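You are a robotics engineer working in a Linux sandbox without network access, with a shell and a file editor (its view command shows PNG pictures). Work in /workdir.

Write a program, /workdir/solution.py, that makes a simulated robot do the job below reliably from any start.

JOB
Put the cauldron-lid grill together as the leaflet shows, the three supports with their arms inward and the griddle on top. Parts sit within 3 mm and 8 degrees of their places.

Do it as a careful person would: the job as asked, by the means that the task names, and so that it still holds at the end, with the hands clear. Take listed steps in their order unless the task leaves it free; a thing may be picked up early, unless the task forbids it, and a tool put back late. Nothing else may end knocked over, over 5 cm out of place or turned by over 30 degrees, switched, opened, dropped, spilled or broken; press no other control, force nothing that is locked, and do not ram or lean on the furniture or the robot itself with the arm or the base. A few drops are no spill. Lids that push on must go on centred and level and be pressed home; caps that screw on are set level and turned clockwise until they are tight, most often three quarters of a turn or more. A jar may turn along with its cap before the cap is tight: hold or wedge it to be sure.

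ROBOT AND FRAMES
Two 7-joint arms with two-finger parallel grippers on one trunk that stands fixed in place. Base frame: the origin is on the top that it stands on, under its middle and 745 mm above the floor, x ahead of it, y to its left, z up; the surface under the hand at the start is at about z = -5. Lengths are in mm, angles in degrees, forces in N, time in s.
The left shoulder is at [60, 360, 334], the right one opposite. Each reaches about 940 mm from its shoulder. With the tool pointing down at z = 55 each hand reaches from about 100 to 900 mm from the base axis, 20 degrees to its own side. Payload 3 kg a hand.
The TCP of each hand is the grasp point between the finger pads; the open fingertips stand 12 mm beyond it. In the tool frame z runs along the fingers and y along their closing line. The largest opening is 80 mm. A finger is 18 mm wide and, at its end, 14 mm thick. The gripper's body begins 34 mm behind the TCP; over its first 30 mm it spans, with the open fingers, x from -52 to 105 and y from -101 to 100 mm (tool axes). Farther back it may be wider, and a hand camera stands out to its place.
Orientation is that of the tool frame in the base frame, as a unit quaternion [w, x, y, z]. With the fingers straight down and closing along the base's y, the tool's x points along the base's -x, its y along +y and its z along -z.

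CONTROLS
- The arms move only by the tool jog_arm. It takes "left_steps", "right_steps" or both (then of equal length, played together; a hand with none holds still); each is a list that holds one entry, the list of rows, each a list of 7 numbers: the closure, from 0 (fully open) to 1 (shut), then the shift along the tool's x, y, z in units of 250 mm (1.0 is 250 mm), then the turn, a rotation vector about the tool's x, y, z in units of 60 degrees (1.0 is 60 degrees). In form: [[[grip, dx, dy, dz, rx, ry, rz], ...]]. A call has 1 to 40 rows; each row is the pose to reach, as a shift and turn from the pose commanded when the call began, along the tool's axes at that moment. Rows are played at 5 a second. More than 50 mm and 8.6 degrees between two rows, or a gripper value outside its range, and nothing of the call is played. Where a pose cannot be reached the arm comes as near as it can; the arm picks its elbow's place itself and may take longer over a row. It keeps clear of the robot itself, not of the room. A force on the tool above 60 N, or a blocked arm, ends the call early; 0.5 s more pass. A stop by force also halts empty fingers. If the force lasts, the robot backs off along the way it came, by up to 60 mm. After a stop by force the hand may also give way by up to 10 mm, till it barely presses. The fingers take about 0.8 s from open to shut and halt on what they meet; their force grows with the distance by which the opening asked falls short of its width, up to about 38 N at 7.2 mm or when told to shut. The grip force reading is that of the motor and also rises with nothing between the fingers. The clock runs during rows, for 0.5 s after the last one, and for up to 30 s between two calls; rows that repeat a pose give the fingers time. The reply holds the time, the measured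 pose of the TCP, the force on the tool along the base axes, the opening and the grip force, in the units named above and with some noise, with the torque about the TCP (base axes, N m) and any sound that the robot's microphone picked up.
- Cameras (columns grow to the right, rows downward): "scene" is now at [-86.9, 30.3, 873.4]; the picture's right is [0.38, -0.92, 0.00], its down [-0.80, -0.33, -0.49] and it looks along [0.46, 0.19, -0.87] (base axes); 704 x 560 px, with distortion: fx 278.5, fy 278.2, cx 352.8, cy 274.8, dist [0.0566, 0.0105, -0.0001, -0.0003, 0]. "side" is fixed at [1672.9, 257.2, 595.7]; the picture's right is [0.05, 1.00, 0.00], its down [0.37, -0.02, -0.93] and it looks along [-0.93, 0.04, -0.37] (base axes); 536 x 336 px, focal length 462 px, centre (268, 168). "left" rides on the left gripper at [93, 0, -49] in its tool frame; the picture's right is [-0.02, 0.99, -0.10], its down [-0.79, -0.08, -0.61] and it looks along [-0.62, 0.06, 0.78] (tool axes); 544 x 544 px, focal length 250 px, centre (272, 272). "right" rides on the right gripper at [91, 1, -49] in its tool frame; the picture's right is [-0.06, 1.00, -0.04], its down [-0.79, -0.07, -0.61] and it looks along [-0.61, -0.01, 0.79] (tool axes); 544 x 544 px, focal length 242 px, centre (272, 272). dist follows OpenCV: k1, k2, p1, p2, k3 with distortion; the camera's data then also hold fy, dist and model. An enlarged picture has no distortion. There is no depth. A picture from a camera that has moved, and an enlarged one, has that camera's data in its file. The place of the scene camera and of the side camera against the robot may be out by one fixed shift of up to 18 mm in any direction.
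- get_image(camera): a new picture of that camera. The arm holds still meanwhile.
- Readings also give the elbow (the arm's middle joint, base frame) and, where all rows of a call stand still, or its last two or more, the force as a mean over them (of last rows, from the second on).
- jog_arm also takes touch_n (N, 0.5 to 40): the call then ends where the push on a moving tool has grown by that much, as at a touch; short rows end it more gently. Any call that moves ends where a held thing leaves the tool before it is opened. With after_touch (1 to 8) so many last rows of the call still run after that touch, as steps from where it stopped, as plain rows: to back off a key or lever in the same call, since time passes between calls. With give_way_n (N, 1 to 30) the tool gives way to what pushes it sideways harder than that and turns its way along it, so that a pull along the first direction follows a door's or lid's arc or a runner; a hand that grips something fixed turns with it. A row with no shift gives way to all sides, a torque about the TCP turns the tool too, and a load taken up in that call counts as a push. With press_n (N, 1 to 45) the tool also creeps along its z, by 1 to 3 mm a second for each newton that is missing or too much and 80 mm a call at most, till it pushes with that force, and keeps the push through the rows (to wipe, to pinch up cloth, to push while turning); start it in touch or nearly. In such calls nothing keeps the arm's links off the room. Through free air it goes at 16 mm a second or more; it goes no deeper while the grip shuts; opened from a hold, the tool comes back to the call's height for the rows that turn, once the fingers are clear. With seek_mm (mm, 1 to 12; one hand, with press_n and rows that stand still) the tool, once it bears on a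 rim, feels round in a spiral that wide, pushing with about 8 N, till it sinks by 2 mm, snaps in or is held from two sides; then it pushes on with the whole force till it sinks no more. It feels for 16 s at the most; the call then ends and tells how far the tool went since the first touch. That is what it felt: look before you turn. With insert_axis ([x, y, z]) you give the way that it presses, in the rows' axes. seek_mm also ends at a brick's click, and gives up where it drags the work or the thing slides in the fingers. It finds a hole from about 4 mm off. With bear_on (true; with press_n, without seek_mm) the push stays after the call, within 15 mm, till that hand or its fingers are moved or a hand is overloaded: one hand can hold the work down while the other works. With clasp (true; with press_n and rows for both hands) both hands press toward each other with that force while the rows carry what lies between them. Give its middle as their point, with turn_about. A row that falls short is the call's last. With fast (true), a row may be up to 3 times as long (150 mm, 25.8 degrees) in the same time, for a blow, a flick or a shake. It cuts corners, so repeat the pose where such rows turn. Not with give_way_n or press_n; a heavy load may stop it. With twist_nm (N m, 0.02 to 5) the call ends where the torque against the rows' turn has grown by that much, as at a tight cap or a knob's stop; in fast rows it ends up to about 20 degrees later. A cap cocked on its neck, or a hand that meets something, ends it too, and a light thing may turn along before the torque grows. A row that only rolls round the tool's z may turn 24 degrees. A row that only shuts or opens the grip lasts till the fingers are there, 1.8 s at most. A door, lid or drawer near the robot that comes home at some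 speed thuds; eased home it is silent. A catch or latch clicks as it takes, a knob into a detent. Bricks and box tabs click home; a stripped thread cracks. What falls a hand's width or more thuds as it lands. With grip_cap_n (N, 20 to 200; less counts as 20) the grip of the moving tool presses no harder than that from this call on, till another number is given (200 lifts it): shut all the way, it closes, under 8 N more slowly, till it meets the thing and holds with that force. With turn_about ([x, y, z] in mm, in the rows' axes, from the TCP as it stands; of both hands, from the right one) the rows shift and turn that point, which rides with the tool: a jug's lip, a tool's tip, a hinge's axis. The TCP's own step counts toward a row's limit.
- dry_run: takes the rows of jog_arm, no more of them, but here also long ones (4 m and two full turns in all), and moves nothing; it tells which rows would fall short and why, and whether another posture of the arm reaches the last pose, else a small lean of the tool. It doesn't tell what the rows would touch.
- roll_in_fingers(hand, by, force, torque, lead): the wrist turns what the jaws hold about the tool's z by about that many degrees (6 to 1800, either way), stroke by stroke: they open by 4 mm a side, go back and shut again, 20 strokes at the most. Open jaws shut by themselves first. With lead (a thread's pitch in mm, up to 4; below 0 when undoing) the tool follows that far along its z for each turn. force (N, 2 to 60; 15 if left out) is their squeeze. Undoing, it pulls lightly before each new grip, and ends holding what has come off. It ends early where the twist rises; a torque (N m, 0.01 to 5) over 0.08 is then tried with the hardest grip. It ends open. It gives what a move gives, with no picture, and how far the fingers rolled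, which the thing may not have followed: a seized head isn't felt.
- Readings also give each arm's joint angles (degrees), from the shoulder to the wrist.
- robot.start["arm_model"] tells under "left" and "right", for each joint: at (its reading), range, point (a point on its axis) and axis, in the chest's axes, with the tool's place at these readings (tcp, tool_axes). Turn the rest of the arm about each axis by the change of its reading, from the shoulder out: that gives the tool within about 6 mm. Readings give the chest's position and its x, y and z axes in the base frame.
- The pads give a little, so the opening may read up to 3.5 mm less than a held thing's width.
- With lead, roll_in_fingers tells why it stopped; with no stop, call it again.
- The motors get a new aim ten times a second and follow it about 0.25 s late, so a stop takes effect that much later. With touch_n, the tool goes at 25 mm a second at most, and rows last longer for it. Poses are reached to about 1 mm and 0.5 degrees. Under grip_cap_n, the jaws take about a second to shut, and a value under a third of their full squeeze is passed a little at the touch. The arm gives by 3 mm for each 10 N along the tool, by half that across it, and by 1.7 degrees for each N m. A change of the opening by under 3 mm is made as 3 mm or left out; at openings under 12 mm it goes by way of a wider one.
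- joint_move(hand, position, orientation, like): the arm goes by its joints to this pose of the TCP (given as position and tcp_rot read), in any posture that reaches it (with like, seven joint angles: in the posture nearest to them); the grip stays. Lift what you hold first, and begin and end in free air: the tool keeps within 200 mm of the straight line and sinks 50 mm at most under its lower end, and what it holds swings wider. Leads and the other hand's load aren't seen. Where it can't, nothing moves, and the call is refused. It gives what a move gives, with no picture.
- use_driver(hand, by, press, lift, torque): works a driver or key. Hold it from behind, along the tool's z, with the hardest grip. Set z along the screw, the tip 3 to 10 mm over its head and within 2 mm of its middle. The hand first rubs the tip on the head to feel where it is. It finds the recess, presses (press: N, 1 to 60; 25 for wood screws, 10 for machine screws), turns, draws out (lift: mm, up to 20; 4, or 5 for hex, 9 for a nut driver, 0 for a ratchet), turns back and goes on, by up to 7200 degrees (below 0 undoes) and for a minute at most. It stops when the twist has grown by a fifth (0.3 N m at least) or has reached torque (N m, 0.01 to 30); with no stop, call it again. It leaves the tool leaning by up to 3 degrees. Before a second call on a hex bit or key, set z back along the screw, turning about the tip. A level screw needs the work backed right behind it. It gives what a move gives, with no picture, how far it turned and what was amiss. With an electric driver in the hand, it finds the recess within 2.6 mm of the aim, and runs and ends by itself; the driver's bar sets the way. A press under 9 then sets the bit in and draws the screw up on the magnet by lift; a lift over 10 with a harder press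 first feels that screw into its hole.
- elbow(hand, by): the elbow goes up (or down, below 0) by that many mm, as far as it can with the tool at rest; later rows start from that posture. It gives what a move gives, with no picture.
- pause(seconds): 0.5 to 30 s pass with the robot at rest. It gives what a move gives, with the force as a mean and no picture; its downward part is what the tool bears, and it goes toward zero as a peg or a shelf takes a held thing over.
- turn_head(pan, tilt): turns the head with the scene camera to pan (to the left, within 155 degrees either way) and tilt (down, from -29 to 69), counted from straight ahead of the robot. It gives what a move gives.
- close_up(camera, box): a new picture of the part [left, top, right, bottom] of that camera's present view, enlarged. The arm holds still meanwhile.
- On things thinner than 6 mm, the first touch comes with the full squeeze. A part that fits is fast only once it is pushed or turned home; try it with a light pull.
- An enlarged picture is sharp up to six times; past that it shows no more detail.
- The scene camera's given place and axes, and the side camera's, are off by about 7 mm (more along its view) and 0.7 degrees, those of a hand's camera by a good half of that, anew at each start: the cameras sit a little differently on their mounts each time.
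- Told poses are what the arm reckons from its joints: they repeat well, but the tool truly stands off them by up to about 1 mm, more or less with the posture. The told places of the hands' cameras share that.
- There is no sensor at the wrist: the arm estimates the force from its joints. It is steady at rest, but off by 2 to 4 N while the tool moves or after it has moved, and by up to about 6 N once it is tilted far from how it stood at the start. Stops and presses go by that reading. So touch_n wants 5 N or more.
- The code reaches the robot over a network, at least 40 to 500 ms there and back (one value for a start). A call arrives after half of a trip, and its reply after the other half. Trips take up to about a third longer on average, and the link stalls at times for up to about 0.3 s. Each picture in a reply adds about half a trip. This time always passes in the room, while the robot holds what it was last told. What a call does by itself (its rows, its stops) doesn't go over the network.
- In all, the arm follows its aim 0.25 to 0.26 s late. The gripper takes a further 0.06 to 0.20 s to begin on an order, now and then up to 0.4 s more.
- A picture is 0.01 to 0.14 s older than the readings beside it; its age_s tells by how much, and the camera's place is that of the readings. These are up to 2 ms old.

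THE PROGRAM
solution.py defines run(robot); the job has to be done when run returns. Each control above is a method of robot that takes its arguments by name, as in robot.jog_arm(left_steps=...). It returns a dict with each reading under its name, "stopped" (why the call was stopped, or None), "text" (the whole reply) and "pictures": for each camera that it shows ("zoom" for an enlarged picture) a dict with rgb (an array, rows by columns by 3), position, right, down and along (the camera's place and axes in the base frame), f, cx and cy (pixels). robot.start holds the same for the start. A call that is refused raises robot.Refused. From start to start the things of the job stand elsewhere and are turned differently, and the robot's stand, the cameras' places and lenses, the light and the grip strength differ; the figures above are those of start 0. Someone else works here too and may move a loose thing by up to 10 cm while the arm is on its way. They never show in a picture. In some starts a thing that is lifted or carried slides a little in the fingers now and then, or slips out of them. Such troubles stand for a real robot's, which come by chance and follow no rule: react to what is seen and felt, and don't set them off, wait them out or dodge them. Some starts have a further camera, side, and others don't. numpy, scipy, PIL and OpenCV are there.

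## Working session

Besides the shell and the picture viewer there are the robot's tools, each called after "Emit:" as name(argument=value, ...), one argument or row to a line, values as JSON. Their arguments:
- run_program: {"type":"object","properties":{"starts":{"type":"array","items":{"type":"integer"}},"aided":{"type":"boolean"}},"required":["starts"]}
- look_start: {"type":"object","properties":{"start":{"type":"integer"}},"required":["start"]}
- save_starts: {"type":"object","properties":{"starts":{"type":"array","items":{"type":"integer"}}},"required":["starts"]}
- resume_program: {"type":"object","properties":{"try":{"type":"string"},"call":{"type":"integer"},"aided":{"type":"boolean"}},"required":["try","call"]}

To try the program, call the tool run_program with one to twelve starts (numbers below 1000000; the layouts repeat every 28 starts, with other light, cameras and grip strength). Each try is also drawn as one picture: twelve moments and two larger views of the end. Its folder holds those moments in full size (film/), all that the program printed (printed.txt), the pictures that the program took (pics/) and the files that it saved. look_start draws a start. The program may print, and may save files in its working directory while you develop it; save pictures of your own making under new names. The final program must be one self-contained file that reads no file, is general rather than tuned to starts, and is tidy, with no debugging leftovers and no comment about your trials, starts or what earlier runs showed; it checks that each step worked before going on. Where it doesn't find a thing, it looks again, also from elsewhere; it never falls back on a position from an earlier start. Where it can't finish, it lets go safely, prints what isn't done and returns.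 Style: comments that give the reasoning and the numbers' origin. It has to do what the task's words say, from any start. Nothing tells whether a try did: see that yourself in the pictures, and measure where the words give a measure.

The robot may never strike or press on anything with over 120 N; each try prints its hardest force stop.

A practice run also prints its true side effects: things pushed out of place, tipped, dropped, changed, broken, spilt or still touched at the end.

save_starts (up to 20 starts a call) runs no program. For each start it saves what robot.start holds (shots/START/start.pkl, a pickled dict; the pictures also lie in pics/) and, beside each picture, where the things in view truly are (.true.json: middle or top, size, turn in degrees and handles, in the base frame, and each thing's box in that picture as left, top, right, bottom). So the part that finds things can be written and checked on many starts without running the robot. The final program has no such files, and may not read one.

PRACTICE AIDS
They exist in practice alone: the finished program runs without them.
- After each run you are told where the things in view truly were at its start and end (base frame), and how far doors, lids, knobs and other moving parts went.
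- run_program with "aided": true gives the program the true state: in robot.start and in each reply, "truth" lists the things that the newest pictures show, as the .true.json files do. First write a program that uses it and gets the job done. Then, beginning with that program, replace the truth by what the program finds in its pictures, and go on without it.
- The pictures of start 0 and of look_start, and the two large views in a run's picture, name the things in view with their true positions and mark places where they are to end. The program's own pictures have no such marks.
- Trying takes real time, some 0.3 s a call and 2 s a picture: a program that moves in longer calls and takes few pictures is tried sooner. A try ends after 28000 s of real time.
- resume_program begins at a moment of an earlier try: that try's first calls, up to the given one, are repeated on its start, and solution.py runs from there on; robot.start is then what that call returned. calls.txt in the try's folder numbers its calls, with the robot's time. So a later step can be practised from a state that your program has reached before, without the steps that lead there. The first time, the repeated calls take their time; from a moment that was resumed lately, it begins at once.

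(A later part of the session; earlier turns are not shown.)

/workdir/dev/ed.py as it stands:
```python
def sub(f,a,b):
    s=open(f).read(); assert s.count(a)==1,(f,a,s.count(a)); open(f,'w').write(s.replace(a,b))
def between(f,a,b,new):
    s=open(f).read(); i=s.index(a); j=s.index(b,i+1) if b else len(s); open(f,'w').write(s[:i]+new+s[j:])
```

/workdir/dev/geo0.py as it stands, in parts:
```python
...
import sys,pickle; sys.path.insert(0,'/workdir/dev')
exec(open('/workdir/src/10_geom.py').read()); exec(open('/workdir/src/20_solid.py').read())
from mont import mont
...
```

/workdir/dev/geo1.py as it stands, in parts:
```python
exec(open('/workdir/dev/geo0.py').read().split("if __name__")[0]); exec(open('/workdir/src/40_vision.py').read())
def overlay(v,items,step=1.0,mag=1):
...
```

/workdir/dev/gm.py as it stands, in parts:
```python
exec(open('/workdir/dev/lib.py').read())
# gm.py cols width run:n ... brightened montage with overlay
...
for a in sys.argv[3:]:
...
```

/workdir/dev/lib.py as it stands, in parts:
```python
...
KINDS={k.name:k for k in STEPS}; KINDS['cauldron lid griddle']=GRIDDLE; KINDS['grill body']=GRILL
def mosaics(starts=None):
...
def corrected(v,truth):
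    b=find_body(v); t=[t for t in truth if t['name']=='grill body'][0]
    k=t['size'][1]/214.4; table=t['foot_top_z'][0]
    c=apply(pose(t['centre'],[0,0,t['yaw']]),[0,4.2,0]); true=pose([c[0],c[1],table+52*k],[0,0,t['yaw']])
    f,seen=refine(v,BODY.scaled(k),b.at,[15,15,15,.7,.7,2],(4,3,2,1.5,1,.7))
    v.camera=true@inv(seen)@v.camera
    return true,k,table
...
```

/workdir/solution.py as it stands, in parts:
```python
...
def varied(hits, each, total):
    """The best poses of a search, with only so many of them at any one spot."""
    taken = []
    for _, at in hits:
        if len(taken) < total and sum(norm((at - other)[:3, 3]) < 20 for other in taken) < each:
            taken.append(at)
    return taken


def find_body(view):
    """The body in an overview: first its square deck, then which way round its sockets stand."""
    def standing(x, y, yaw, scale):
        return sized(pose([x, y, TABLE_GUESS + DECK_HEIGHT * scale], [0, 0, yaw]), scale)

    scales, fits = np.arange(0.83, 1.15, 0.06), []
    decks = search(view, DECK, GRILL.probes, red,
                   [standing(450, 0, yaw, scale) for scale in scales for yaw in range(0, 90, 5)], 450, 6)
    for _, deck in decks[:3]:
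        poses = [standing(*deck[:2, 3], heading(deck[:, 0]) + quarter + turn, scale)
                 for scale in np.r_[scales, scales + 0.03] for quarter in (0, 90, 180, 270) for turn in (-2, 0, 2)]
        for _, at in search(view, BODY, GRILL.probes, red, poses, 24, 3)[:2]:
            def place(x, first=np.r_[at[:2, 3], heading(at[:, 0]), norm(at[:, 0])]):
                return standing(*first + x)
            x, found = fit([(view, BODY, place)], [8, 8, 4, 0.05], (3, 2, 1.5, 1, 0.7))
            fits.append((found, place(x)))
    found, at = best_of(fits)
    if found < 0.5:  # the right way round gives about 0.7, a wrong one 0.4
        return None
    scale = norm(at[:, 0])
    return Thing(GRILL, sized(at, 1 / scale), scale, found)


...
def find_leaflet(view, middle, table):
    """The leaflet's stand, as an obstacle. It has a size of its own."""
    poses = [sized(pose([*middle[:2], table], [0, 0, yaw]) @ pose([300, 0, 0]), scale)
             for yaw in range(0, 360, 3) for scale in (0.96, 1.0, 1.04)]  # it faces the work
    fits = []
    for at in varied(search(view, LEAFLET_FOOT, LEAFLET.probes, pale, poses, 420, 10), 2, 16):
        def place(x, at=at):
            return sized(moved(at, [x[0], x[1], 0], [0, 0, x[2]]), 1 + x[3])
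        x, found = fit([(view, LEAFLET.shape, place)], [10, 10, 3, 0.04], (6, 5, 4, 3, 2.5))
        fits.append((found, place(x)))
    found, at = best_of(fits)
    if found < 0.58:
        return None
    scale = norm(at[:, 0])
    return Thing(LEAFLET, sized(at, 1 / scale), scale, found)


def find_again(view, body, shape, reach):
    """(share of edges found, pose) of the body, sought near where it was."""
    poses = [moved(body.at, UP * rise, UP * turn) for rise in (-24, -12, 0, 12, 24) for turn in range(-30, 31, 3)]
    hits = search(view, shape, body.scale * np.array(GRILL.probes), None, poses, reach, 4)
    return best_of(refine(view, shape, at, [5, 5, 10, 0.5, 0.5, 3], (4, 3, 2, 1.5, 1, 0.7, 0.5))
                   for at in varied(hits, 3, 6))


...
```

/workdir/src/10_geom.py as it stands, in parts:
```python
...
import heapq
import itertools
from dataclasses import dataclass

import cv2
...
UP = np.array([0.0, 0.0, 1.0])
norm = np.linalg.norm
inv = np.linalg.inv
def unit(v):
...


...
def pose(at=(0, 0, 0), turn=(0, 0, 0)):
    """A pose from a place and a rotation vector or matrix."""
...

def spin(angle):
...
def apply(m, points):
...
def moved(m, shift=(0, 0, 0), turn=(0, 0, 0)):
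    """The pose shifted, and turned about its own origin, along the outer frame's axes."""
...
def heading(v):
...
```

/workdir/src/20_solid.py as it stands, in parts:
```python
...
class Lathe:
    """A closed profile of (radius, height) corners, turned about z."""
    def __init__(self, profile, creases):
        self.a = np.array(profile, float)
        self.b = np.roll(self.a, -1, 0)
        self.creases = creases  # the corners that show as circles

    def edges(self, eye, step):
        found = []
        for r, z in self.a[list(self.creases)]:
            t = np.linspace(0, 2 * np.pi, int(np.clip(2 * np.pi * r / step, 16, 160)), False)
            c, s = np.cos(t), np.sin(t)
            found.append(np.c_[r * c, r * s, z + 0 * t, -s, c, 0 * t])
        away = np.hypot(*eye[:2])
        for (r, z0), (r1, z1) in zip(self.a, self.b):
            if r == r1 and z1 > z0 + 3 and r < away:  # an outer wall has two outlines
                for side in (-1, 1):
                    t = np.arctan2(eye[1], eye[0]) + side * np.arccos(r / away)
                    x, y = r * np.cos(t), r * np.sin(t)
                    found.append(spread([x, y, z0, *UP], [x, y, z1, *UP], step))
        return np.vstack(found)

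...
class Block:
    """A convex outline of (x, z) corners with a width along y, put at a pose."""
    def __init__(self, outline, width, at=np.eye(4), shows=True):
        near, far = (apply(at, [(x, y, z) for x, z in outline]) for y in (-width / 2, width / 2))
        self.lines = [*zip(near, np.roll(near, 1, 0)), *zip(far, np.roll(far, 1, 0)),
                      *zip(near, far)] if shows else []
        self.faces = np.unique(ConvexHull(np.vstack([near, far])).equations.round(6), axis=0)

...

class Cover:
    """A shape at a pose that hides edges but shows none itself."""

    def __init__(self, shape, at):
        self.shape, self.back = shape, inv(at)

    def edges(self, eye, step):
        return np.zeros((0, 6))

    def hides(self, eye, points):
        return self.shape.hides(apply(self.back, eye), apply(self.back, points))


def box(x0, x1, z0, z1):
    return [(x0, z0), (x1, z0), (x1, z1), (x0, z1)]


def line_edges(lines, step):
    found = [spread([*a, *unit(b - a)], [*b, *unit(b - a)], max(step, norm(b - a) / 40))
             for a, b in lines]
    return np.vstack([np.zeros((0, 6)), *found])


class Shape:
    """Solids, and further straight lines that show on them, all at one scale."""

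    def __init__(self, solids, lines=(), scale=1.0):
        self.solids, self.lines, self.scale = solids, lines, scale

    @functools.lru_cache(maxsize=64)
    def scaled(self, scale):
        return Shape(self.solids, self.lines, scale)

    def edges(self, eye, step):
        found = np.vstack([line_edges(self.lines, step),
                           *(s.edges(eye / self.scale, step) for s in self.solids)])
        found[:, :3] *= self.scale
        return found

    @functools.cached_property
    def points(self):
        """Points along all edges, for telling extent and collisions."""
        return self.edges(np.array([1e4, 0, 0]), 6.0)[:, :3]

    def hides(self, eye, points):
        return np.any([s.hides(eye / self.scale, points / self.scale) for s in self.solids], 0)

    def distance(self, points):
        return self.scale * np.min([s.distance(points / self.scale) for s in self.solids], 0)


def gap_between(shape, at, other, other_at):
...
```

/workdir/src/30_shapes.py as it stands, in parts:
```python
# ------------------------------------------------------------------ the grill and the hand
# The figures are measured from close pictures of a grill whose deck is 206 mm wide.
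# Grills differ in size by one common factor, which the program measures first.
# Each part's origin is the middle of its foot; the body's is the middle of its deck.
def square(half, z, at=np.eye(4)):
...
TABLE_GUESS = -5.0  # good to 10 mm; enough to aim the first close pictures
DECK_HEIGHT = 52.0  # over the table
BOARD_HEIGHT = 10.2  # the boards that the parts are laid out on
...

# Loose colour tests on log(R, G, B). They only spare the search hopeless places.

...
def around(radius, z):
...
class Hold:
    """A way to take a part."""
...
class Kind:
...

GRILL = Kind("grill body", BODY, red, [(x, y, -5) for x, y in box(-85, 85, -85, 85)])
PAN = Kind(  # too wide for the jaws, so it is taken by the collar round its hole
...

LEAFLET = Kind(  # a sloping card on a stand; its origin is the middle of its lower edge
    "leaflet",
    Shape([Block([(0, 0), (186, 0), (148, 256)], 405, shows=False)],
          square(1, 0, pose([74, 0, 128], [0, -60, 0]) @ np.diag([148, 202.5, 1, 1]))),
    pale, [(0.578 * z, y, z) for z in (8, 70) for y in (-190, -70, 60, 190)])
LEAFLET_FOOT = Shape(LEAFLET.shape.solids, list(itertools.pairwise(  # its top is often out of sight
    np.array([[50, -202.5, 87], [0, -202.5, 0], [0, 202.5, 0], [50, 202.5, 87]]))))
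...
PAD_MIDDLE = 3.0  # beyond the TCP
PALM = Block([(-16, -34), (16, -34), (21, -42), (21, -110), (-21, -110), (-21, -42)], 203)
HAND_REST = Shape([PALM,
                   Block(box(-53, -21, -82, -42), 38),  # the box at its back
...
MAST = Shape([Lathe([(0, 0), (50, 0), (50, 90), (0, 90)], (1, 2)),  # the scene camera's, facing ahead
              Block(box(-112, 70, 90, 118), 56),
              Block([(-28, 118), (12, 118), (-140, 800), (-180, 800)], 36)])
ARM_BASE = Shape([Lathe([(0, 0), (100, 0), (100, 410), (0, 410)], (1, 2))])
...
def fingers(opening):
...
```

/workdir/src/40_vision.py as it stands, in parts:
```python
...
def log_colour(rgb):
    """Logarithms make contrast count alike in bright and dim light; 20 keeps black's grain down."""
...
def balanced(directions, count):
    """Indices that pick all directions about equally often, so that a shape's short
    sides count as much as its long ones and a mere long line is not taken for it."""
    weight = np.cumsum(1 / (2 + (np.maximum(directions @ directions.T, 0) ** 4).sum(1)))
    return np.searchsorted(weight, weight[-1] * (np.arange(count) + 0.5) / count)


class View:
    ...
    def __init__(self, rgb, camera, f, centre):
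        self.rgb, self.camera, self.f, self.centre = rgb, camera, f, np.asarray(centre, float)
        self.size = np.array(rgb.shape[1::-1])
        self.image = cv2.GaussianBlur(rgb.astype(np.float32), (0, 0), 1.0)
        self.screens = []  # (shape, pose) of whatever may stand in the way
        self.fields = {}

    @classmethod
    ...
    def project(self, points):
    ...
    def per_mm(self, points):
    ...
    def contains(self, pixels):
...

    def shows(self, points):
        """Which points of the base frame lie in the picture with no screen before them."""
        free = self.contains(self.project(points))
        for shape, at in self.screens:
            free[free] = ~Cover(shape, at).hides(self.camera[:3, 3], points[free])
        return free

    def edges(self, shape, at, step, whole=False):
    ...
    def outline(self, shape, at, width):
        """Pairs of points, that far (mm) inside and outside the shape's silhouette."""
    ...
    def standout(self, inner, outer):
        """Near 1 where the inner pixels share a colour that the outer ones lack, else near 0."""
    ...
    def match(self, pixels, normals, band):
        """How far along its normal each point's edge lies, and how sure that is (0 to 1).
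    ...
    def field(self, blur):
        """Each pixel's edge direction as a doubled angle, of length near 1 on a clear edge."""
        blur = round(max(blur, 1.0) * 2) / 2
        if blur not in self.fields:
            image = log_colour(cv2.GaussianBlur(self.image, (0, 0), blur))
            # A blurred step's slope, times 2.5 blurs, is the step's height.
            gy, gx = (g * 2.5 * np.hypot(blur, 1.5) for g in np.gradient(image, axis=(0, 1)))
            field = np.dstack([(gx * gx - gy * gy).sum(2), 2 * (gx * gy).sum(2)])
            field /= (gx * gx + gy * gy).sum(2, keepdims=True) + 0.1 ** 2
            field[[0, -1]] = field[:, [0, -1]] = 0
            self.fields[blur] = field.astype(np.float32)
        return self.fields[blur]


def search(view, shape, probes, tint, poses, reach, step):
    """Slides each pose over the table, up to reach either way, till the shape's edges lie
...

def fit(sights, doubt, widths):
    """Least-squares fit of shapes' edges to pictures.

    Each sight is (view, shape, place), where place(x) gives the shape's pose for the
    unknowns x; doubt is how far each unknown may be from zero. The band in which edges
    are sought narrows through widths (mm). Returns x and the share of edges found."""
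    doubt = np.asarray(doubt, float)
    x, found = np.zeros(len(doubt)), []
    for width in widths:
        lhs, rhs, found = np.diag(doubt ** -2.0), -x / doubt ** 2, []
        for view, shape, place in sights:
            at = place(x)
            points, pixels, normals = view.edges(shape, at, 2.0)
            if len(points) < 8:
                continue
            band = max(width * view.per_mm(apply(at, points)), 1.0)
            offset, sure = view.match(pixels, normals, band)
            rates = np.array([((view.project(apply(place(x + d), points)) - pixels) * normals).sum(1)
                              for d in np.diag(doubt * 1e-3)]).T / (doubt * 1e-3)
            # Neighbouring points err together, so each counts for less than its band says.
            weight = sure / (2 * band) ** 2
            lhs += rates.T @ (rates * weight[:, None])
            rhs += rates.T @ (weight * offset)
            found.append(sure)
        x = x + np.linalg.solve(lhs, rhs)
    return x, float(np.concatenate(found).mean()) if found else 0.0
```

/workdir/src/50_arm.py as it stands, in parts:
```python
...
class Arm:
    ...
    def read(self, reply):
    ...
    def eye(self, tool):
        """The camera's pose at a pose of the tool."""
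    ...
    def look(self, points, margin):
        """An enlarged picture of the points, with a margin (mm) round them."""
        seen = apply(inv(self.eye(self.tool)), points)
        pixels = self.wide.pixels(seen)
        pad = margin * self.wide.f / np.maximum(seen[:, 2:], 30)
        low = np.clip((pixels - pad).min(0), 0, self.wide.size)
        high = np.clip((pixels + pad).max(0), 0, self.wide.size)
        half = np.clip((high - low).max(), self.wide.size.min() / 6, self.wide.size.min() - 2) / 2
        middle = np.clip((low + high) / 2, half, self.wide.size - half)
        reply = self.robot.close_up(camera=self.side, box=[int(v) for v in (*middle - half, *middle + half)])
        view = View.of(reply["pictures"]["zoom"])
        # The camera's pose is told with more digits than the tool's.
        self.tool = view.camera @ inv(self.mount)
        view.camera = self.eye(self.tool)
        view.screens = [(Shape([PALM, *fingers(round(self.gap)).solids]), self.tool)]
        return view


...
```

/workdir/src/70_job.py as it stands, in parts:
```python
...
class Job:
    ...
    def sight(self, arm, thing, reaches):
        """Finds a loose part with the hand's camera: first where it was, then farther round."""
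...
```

View /tmp/m.png

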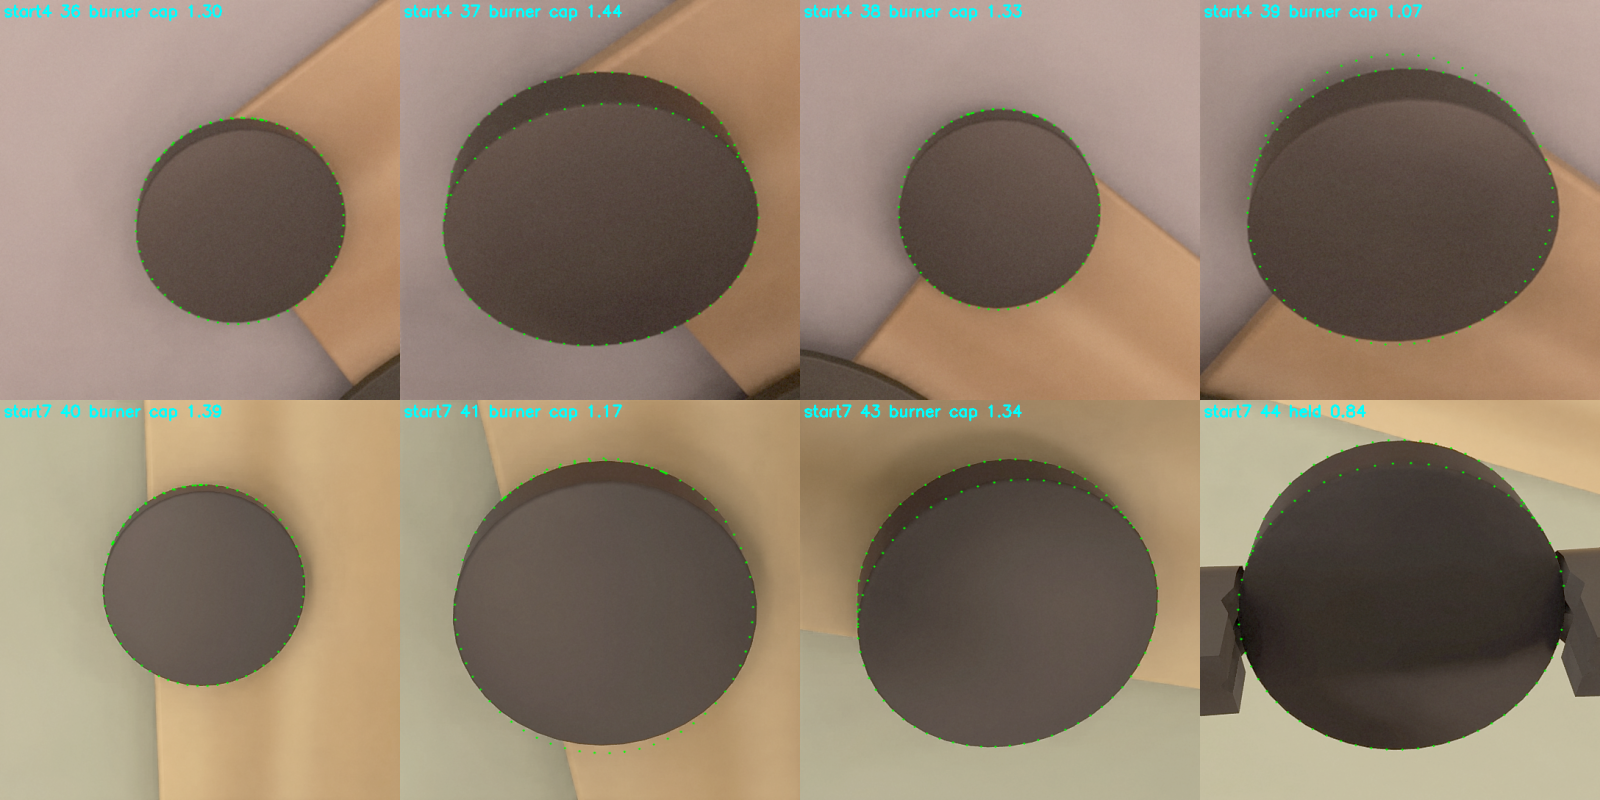

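```bash
cd /workdir && f(){ grep -B$3 -A$4 -m$5 "$2" runs/017_start$1/printed.txt | grep -v '^the' | cut -c1-150; echo ------; }; f 11 "SETBACK.*75 N" 12 3 1; python3 dev/gm.py 3 400 017_start11:77,78,79
```

```text
[ 976]     l n1 ->[493.  -56.1 126.5] err [0.3 1.  0.3] rot 0.4 gap 79.4 F [-1.  0.  1.]   
[ 976] STEP lid support
[ 977]  plan lid support left cost 2.1 width 11.3 pitch -0 yaw -95 seat [ 0.   83.39  0.  ] [ 0. -0. 90.]
[ 978]     l n6 ->[493.3 -55.1 350. ] err [ 0.8  0.1 -0.2] rot 0.0 gap 79.4 F [ 0.  0. -1.]   
[ 979]     l n2 ->[493.2 -52.4 294.5] err [-0.3  0.3 -0.1] rot 0.3 gap 79.4 F [-0.  1. -0.]   
[ 979]    travel left [ 42.  10.   1. 111.   1.  58. -53.]
[ 981]   find lid support 77 0.78 [491.8 -64.5  71.7] tilt 1; 0.61 [502.6 -84.4  73. ] tilt 2; 0.55 [479.4 -80.3  73.5] tilt 1; 0.51 [489.4 -80.5   1.
[ 982]  plan lid support left cost 1.8 width 11.3 pitch -0 yaw -95 seat [ 0.   83.39  0.  ] [ 0. -0. 90.]
[ 983]     l n2 ->[492.4 -63.9 292.5] err [-0.7  0.2 -0.5] rot 0.3 gap 29.4 F [-1.  0.  0.]   
[ 984]     l n4 ->[492.8 -63.4 202.5] err [ 0.4 -0.2  0.3] rot 0.1 gap 29.4 F [-1.  2.  0.]   
[ 985]   find lid support 78 0.78 [490.6 -76.5  69.4] tilt 1; 0.64 [492.5 -72.7   1.7] tilt 3;
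[ 994]     l n29 ->[491.9 -68.7 117.4] err [ 1.4 -6.4 29.1] rot 8.0 gap 29.4 F [1. 0. 1.]  stopped in row 29 (left hand): the force on the tool passed
[ 994] SETBACK the left hand did not arrive (stopped in row 29 (left hand): the force on the tool passed its limit at 75 N (the readings are from afte
[ 995]     l n1 ->[493.3 -75.1 146.5] err [0. 0. 1.] rot 0.4 gap 79.4 F [-1.  1. -0.]   
[ 995] STEP lid support
------
```

View /tmp/m.png

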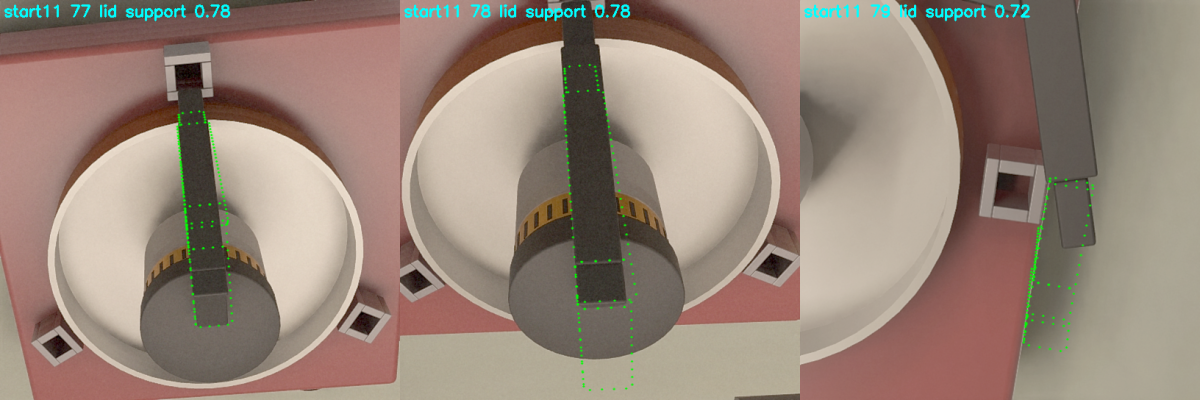

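```bash
cd /workdir && cp -r src /tmp/src_017 && python3 - <<'E'
exec(open('dev/ed.py').read())
f='src/30_shapes.py'
sub(f,'''# The figures are measured from close pictures of a grill whose deck is 206 mm wide.
# Grills differ''','''# The figures are measured from close pictures, for a grill whose deck is 200 mm wide.
# Grills differ''')
between(f,'DECK_HEIGHT = ','# Loose colour','''DECK_HEIGHT = 50.0  # over the table
BOARD_HEIGHT = 10.0  # the boards that the parts are laid out on
SOCKETS = [spin(90 + 120 * i) @ pose([88, 0, 0]) for i in range(3)]  # x points outward
DECK = Shape([Block(box(-99.7, 99.7, -44.5, -2.6), 199.4, shows=False)],
             square(99.7, -2.6))  # its outline lies at the foot of a bevel
BODY = Shape(
    DECK.solids + [Block(box(-9.4, 9.4, 0, 15.8), 18.8, at) for at in SOCKETS]
    + [Lathe([(0, 0), (13.9, 0), (13.9, 13.8), (12, 16), (7.9, 16), (7.9, 35.6), (6.8, 37), (0, 37)], range(1, 7))],
    DECK.lines + [line for at in SOCKETS for line in square(5.5, 15.8, at)])


''')
between(f,'GRILL = Kind','LEAFLET = Kind','''GRILL = Kind("grill body", BODY, red, [(x, y, -5) for x, y in box(-82, 82, -82, 82)])
PAN = Kind(  # too wide for the jaws, so it is taken by the collar round its hole
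    "drip pan",
    Shape([Lathe([(14.6, 0), (72, 0), (72, 22), (68.9, 22), (68.9, 4), (17.9, 4), (17.9, 12), (14.6, 12)],
                 (0, 1, 2, 3, 6, 7))]),
    grey, around(44, 3), seat=0, lead=37, holds=(Hold(36, (0, 0, 8), ledge=4),))
HEAD = Kind(
    "burner head",
    Shape([Lathe([(0, 0), (26.9, 0), (26.9, 30.1), (6, 30.1), (6, 49.2), (0, 50)], range(1, 5))]),
    grey, around(14, 29), seat=16, lead=21, holds=(Hold(54, (0, 0, 21)),))
RING = Kind(
    "flame ring",
    Shape([Lathe([(6.5, 0), (27, 0), (27, 13), (6.5, 13)], range(4))]),
    brass, around(17, 12), seat=46.1, lead=20, holds=(Hold(54, (0, 0, 7)),))
CAP = Kind(
    "burner cap",
    Shape([Lathe([(0, 0), (28.5, 0), (28.5, 11), (0, 13.2)], (1, 2))]),
    black, around(17, 6), seat=59.1, lead=7, holds=(Hold(57, (0, 0, 6)),))
SUPPORT = Kind(  # post, arm (along -x), lip and peg
    "lid support",
    Shape([Block(box(-7.1, 7.5, 20, 87.5), 12),
           Block([(-7.1, 87.5), (-36.5, 87.5), (-36.5, 81), (-7.1, 68)], 12),
           Block([(7.5, 87.5), (7.5, 97.7), (2.6, 91.8), (2.6, 87.5)], 12),
           Block(box(-5, 5, 0.3, 20), 10)]),
    black, [(0, 0, 30), (0, 0, 55), (0, 0, 80), (-22, 0, 82)], seat=0, lead=16,
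    holds=(Hold(12, (0, 0, 71), spins=(0, 180)),  # by its cheeks
           Hold(44, (-14.5, 0, 83), spins=(90, 270), cost=25)))  # from its back to its arm's tip
PEGLESS = Shape(SUPPORT.shape.solids[:3])  # what shows of a support in its holder or socket
GRIDDLE = Kind(  # taken by its knob; it goes down between the supports' lips
    "griddle",
    Shape([Lathe([(0, 0), (89, 0), (89, 5.6), (70, 12.8), (50, 19.2), (30, 23), (10.6, 25.2),
                  (10.6, 36.5), (13.8, 36.5), (13.8, 51.4), (0, 52)], (1, 2, 3, 4, 9))]),
    black, around(58, 8), seat=87.5, lead=10.5, holds=(Hold(28, (0, 0, 43)),))

''')
f='src/20_solid.py'
between(f,'''    def edges(self, eye, step):
        found = []''','        away = ','''    @functools.cache
    def circles(self, step):
        found = []
        for r, z in self.a[list(self.creases)]:
            t = np.linspace(0, 2 * np.pi, int(np.clip(2 * np.pi * r / step, 16, 160)), False)
            c, s = np.cos(t), np.sin(t)
            found.append(np.c_[r * c, r * s, z + 0 * t, -s, c, 0 * t])
        return np.vstack(found)

    def edges(self, eye, step):
        found = [self.circles(step)]
''')
sub(f,'''    def edges(self, eye, step):
        return line_edges(self.lines, step)''','''    def edges(self, eye, step):
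        return line_edges(self, step)''')
sub(f,'''def line_edges(lines, step):''','''@functools.cache
def line_edges(owner, step):''')
sub(f,'for a, b in lines]','for a, b in owner.lines]')
sub(f,'np.vstack([line_edges(self.lines, step),','np.vstack([line_edges(self, step),')
f='src/40_vision.py'
sub(f,'''    weight = np.cumsum(1 / (2 + (np.maximum(directions @ directions.T, 0) ** 4).sum(1)))
''','''    skip = len(directions) // 60 + 1
    alike = np.maximum(directions @ directions[::skip].T, 0) ** 2
    weight = np.cumsum(1 / (2 + skip * (alike * alike).sum(1)))
''')
between(f,'            image = log_colour(cv2.GaussianBlur(self.image','        return self.fields[blur]','''            field = np.zeros((*self.rgb.shape[:2], 3), np.float32)
            for channel in cv2.split(self.image):
                # A blurred step's slope, times 2.5 blurs, is the step's height.
                gy, gx = np.gradient(log_colour(cv2.GaussianBlur(channel, (0, 0), blur)) * 2.5 * math.hypot(blur, 1.5))
                field += np.dstack([gx * gx - gy * gy, 2 * gx * gy, gx * gx + gy * gy])
            field[[0, -1]] = field[:, [0, -1]] = 0
            self.fields[blur] = field[..., :2] / (field[..., 2:] + 0.1 ** 2)
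''')
sub('src/10_geom.py','import itertools\n','import itertools\nimport math\n')
sub(f,'def fit(sights, doubt, widths):','def fit(views, shape, place, doubt, widths):')
sub(f,'''    """Least-squares fit of shapes' edges to pictures.

    Each sight is (view, shape, place), where place(x) gives the shape's pose for the
    unknowns x; doubt is how far each unknown may be from zero. The band in which edges
    are sought narrows through widths (mm). Returns x and the share of edges found."""''','''    """Least-squares fit of a shape's edges to pictures.

    place(x) gives the shape's pose for the unknowns x, and doubt is how far each of them
    may be from zero. The band in which edges are sought narrows through widths (mm).
    Returns the share of edges found, and the pose."""''')
sub(f,'''        for view, shape, place in sights:
            at = place(x)
''','''        at, nudged = place(x), [place(x + d) for d in np.diag(doubt * 1e-3)]
        for view in views:
''')
sub(f,'''            rates = np.array([((view.project(apply(place(x + d), points)) - pixels) * normals).sum(1)
                              for d in np.diag(doubt * 1e-3)]).T / (doubt * 1e-3)''','''            rates = np.array([((view.project(apply(m, points)) - pixels) * normals).sum(1)
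                              for m in nudged]).T / (doubt * 1e-3)''')
sub(f,'    return x, float(np.concatenate(found).mean()) if found else 0.0','    return float(np.concatenate(found).mean()) if found else 0.0, place(x)')
sub(f,'''        free = self.contains(self.project(points))
        for shape, at in self.screens:
            free[free] = ~Cover(shape, at).hides(self.camera[:3, 3], points[free])
        return free
''','''        pixels = self.project(points)
        free = self.contains(pixels)
        for cover, low, high in self.screens:
            behind = free & ((pixels > low) & (pixels < high)).all(1)
            if behind.any():
                free[behind] = ~cover.hides(self.camera[:3, 3], points[behind])
        return free
''')
sub(f,'''    def shows(self, points):''','''    def screen(self, obstacles):
        """Notes what may stand in the way, each (shape, pose), and the box of pixels that it fills."""
        for shape, at in obstacles:
            pixels = self.project(apply(at, shape.points))
            self.screens.append((Cover(shape, at), pixels.min(0) - 20, pixels.max(0) + 20))
        return self

    def shows(self, points):''')
sub(f,'''        self.screens = []  # (shape, pose) of whatever may stand in the way
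        self.fields = {}
''','''        self.screens, self.fields = [], {}
''')
sub('src/50_arm.py','''        view.screens = [(Shape([PALM, *fingers(round(self.gap)).solids]), self.tool)]
        return view
''','''        return view.screen([(PALM, self.tool), (fingers(round(self.gap)), self.tool)])
''')
sub('src/30_shapes.py','''PALM = Block([(-16, -34), (16, -34), (21, -42), (21, -110), (-21, -110), (-21, -42)], 203)
HAND_REST = Shape([PALM,''','''PALM = Shape([Block([(-16, -34), (16, -34), (21, -42), (21, -110), (-21, -110), (-21, -42)], 203)])
HAND_REST = Shape([*PALM.solids,''')
# hidden blocks still count for extent and collisions
f='src/20_solid.py'
sub(f,'''        self.lines = [*zip(near, np.roll(near, 1, 0)), *zip(far, np.roll(far, 1, 0)),
                      *zip(near, far)] if shows else []
''','''        self.lines = [*zip(near, np.roll(near, 1, 0)), *zip(far, np.roll(far, 1, 0)), *zip(near, far)]
        self.shows = shows
''')
sub(f,'''        self.creases = creases  # the corners that show as circles
''','''        self.creases = creases  # the corners that show as circles
        self.shows = True
''')
between(f,'class Cover','def box(','''class Cover:
    """A shape at a pose that hides edges but shows none itself."""

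    def __init__(self, shape, at):
        self.shape, self.back, self.shows = shape, inv(at), False

    def hides(self, eye, points):
        return self.shape.hides(apply(self.back, eye), apply(self.back, points))


''')
sub(f,'for s in self.solids)])\n        found[:, :3]','for s in self.solids if s.shows)])\n        found[:, :3]')
sub(f,'        return self.edges(np.array([1e4, 0, 0]), 6.0)[:, :3]','        return self.scale * np.vstack([s.edges(np.array([1e4, 0, 0]), 6.0) for s in self.solids])[:, :3]')
E
cat > src/45_find.py <<'E'
# ------------------------------------------------------------------ finding things

NARROWING = (2.5, 2, 1.5, 1, 0.7, 0.5, 0.35)  # mm; from a search's step to the models' accuracy


@dataclass(eq=False)
class Thing:
    kind: Kind
    at: np.ndarray
    scale: float
    found: float = 0  # how well the pictures bore it out

    @property
    def shape(self):
        return self.kind.shape.scaled(self.scale)

    @property
    def shown(self):
        return (PEGLESS if self.kind is SUPPORT else self.kind.shape).scaled(self.scale)

    @property
    def points(self):
        return apply(self.at, self.shape.points)

    @property
    def place(self):
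        return self.at[:3, 3]

    @property
    def middle(self):
        return self.points.mean(0)


def sized(at, scale):
    return at @ np.diag([scale, scale, scale, 1.0])


def refine(views, shape, at, doubt, widths=NARROWING):
    """A fit of the pose's shift and turn along the base's axes."""
    return fit(views, shape, lambda x: moved(at, x[:3], x[3:]), doubt, widths)


def fit_held(view, shape, tool, held):
    """A fit of a held part. The pads fix it across them; along them it may slide and pivot."""
    return fit([view], shape, lambda x: tool @ pose(x[:3], x[3:]) @ held,
               [3, 0.5, 3, 0.5, 5, 0.5], (3, *NARROWING, 0.25))


def best_of(fits):
    return max(fits, key=lambda f: f[0], default=(0.0, None))


def varied(hits, each, total):
    """The best poses of a search, with only so many of them at any one spot."""
    taken = []
    for _, at in hits:
        if len(taken) < total and sum(norm((at - other)[:3, 3]) < 20 for other in taken) < each:
            taken.append(at)
    return taken


def find_body(view):
    """The body in an overview: first its square deck, then which way round its sockets stand."""
    def standing(x, y, yaw, scale):
        return sized(pose([x, y, TABLE_GUESS + DECK_HEIGHT * scale], [0, 0, yaw]), scale)

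    scales, fits = np.arange(0.88, 1.15, 0.06), []
    decks = search(view, DECK, GRILL.probes, red,
                   [standing(450, 0, yaw, scale) for scale in scales for yaw in range(0, 90, 5)], 450, 6)
    for _, deck in decks[:3]:
        poses = [standing(*deck[:2, 3], heading(deck[:, 0]) + quarter + turn, scale)
                 for scale in np.r_[scales, scales + 0.03] for quarter in (0, 90, 180, 270) for turn in (-2, 0, 2)]
        for _, at in search(view, BODY, GRILL.probes, red, poses, 24, 3)[:2]:
            first = np.r_[at[:2, 3], heading(at[:, 0]), norm(at[:, 0])]
            fits.append(fit([view], BODY, lambda x: standing(*first + x), [8, 8, 4, 0.05], (3, 2, 1.5, 1, 0.7)))
    found, at = best_of(fits)
    if found < 0.5:  # the right way round gives about 0.7, a wrong one 0.4
        return None
    scale = norm(at[:, 0])
    return Thing(GRILL, sized(at, 1 / scale), scale, found)


def find_again(view, body, shape, reach):
    """(share of edges found, pose) of the body, sought near where it was."""
    poses = [moved(body.at, UP * rise, UP * turn) for rise in (-24, -12, 0, 12, 24) for turn in range(-30, 31, 3)]
    hits = search(view, shape, body.scale * np.array(GRILL.probes), None, poses, reach, 4)
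    return best_of(refine([view], shape, at, [5, 5, 10, 0.5, 0.5, 3], (4, 3, 2, 1.5, 1, 0.7, 0.5))
                   for at in varied(hits, 3, 6))


def find_leaflet(view, middle, table):
    """The leaflet's stand, as an obstacle. It has a size of its own."""
    poses = [sized(pose([*middle[:2], table], [0, 0, yaw]) @ pose([300, 0, 0]), scale)
             for yaw in range(0, 360, 3) for scale in (0.96, 1.0, 1.04)]  # it faces the work
    found, at = best_of(
        fit([view], LEAFLET.shape, lambda x: sized(moved(at, [x[0], x[1], 0], UP * x[2]), 1 + x[3]),
            [10, 10, 3, 0.04], (6, 5, 4, 3, 2.5))
        for at in varied(search(view, LEAFLET_FOOT, LEAFLET.probes, pale, poses, 420, 10), 2, 16))
    if found < 0.58:  # other straight edges in the room give less
        return None
    scale = norm(at[:, 0])
    return Thing(LEAFLET, sized(at, 1 / scale), scale, found)


def guesses(view, part, poses, middles, reach, count):
    """Where, near the middles, the picture may show such a part in one of the poses."""
    poses = [moved(at, [x, y, 0]) for at in poses for x, y, *_ in middles]
    step = 5 if part.kind in (PAN, GRIDDLE) else 3
    return varied(search(view, part.shown, part.scale * np.array(part.kind.probes), part.kind.tint,
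                         poses, reach, step), 2, count)


def laid_out(view, part, table, middles, reach, count):
    """Guesses of where such a part lies as someone would lay it out."""
    board = table + BOARD_HEIGHT
    if part.kind is SUPPORT:  # it stands loosely in a holder, and its arm tips it by about 3 degrees
        poses = [pose(UP * board, UP * yaw) @ pose(turn=[0, -3, 0]) for yaw in range(0, 360, 12)]
        return guesses(view, part, poses, middles, reach, 2 * count)
    level = guesses(view, part, [pose(UP * board), pose(UP * table)], middles, reach, count)
    radius, poses = part.shape.points[:, 0].max(), []
    for span in (1.1, 1.7):  # or it leans from the table onto a board's edge, so many radii away
        tilt = np.degrees(np.arcsin(BOARD_HEIGHT / (span * radius)))
        poses += [pose(UP * (table + BOARD_HEIGHT / span), apply(spin(yaw), [tilt, 0, 0])) for yaw in range(0, 360, 45)]
    return level + guesses(view, part, poses, [at[:3, 3] for at in level], 15, count)


def likeness(view, shape, at):
    """How well the picture bears the shape out: 1 or more for a part in plain sight."""
    points, pixels, normals = view.edges(shape, at, 2.0)
    pairs = apply(at, view.outline(shape, at, 1.5))
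    pairs = view.project(pairs[view.shows(pairs.mean(1))])
    if len(points) < 20 or len(pairs) < 8:
        return 0.0
    sure = view.match(pixels, normals, max(0.4 * view.per_mm(apply(at, points)), 1.0))[1]
    some = balanced(np.c_[normals[:, 0] ** 2 - normals[:, 1] ** 2, 2 * normals.prod(1)], 400)
    pairs = pairs[balanced(unit(pairs[:, 1] - pairs[:, 0]), 200)]
    in_sight = view.shows(apply(at, shape.points)).mean()
    return (sure[some].mean() + 0.5 * view.standout(pairs[None, :, 0], pairs[None, :, 1])[0]) * in_sight ** 0.25


def judge(views, part, poses):
    """Fits each pose to all the pictures; returns a thing for each spot, the likeliest first."""
    things = []
    for at in poses:
        at = refine(views, part.shown, at, [5, 5, 3, 4, 4, 8])[1]
        things.append(Thing(part.kind, at, part.scale, np.mean([likeness(view, part.shown, at) for view in views])))
    things.sort(key=lambda thing: -thing.found)
    return [thing for i, thing in enumerate(things)
            if all(norm(thing.middle - other.middle) > 20 for other in things[:i])]


def same_spot(views, thing, other):
    """Whether two sightings are of one and the same thing in the pictures."""
    middles = np.array([thing.middle, other.middle])
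    return all(norm(np.subtract(*view.project(middles))) < 22 * view.per_mm(middles) for view in views)


E
cat > dev/t3.py <<'E'
exec(open('/workdir/dev/lib.py').read())
import resource
cv2.setNumThreads(1)
starts=[int(a) for a in sys.argv[1:]]
for s,v,truth in mosaics(starts):
    t0=time.time(); b,k,table=corrected(v,truth); c=b[:3,3]
    print(s,'%.0fs'%(time.time()-t0),end=' '); t0=time.time()
    v.screen([(BODY.scaled(k),b),(MAST,np.eye(4)),(ARM_BASE,pose([60,360,0])),(ARM_BASE,pose([60,-360,0]))])
    mids=[c[:2]+[x,y] for x in range(-480,481,240) for y in range(-480,481,240) if np.hypot(x,y)<600]
    for kind in (GRIDDLE,PAN,SUPPORT,HEAD,RING,CAP):
        part=Thing(kind,np.eye(4),k)
        th=judge([v],part,laid_out(v,part,table,mids,120,12))
        T=[np.array(t['centre']) for t in truth if KINDS.get(t['name']) is kind]
        out=[]
        for x in th[:len(T)+1]:
            P=x.shape.points; cc=apply(x.at,(P.min(0)+P.max(0))/2)
            d=min(norm(cc-t) for t in T)
            out.append('%.2f%s'%(x.found,'(%.0f)'%d if d<22 else 'X'))
        print('',kind.name[-3:],*out,end=';')
    print('%.0fs'%(time.time()-t0))
print(resource.getrusage(resource.RUSAGE_SELF).ru_maxrss/1e3)
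E
sed -i 's#/214.4#/208#; s#table+52\*k#table+50*k#; s#refine(v,#refine([v],#' dev/lib.py dev/t6.py
export OMP_NUM_THREADS=1 OPENBLAS_NUM_THREADS=1; (python3 dev/t3.py 0 6 10 11 14 > /tmp/a.txt 2>&1 &  python3 dev/t3.py 17 19 20 22 25 > /tmp/b.txt 2>&1; wait); cat /tmp/a.txt /tmp/b.txt
```

```text
0 8s  dle 0.90(9) 0.23X; pan 1.01(2) 0.39X; ort 1.17(2) 1.17(1) 1.13(0) 0.56X; ead 0.79(2) 0.51X; ing 1.14(14) 0.39X; cap 1.05(5) 0.49X;14s
6 6s  dle 0.99(5) 0.29X; pan 1.06(3) 0.44X; ort 1.17(2) 1.16(3) 1.14(3) 0.70X; ead 0.89(3) 0.84X; ing 0.98(16) 0.38X; cap 1.06(4) 0.80X;19s
10 6s  dle 0.99(2) 0.23X; pan 1.16(2) 0.43X; ort 1.07(2) 1.06(2) 1.03(3) 0.60X; ead 0.84(2) 0.81X; ing 1.06(14) 0.39X; cap 1.26(16) 0.83X;14s
11 4s  dle 0.95(1) 0.26X; pan 1.19(1) 0.44X; ort 1.10(2) 1.08(1) 1.04(2) 0.66X; ead 0.85(12) 0.73X; ing 1.02(13) 0.51X; cap 1.34(15) 0.59X;15s
14 6s  dle 1.04(4) 0.19X; pan 1.02(2) 0.42X; ort 1.08(2) 1.07(2) 1.00(2) 0.68X; ead 0.78X 0.66(3); ing 0.98(14) 0.61X; cap 1.16(15) 0.56X;16s
346.976
17 5s  dle 1.00(6) 0.26X; pan 0.81(2) 0.44X; ort 1.16(2) 1.16(2) 1.15(2) 0.64X; ead 0.80(2) 0.75X; ing 0.97(14) 0.48X; cap 1.24(16) 0.75X;18s
19 5s  dle 0.87(9) 0.30X; pan 0.78(2) 0.42X; ort 1.19(3) 1.19(3) 1.17(2) 0.64X; ead 0.96(12) 0.72X; ing 1.12(5) 0.41X; cap 1.13(4) 0.61X;19s
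20 7s  dle 0.89(3) 0.23(19); pan 0.94(3) 0.40X; ort 1.12(2) 1.10(1) 1.08(1) 0.60X; ead 0.71X 0.52(15); ing 1.00(15) 0.56X; cap 1.19(15) 0.53X;14s
22 5s  dle 1.01(4) 0.27X; pan 0.68(5) 0.34X; ort 1.06(2) 0.97(4) 0.84(3) 0.80X; ead 0.95X 0.71(7); ing 1.12(9) 0.43X; cap 1.34(4) 0.79X;17s
25 8s  dle 0.96(2) 0.16X; pan 0.95(2) 0.41X; ort 1.20(1) 1.17(1) 1.15(2) 0.78X; ead 0.95(2) 0.66X; ing 0.81(13) 0.54X; cap 1.17(6) 0.49X;13s
331.344
```

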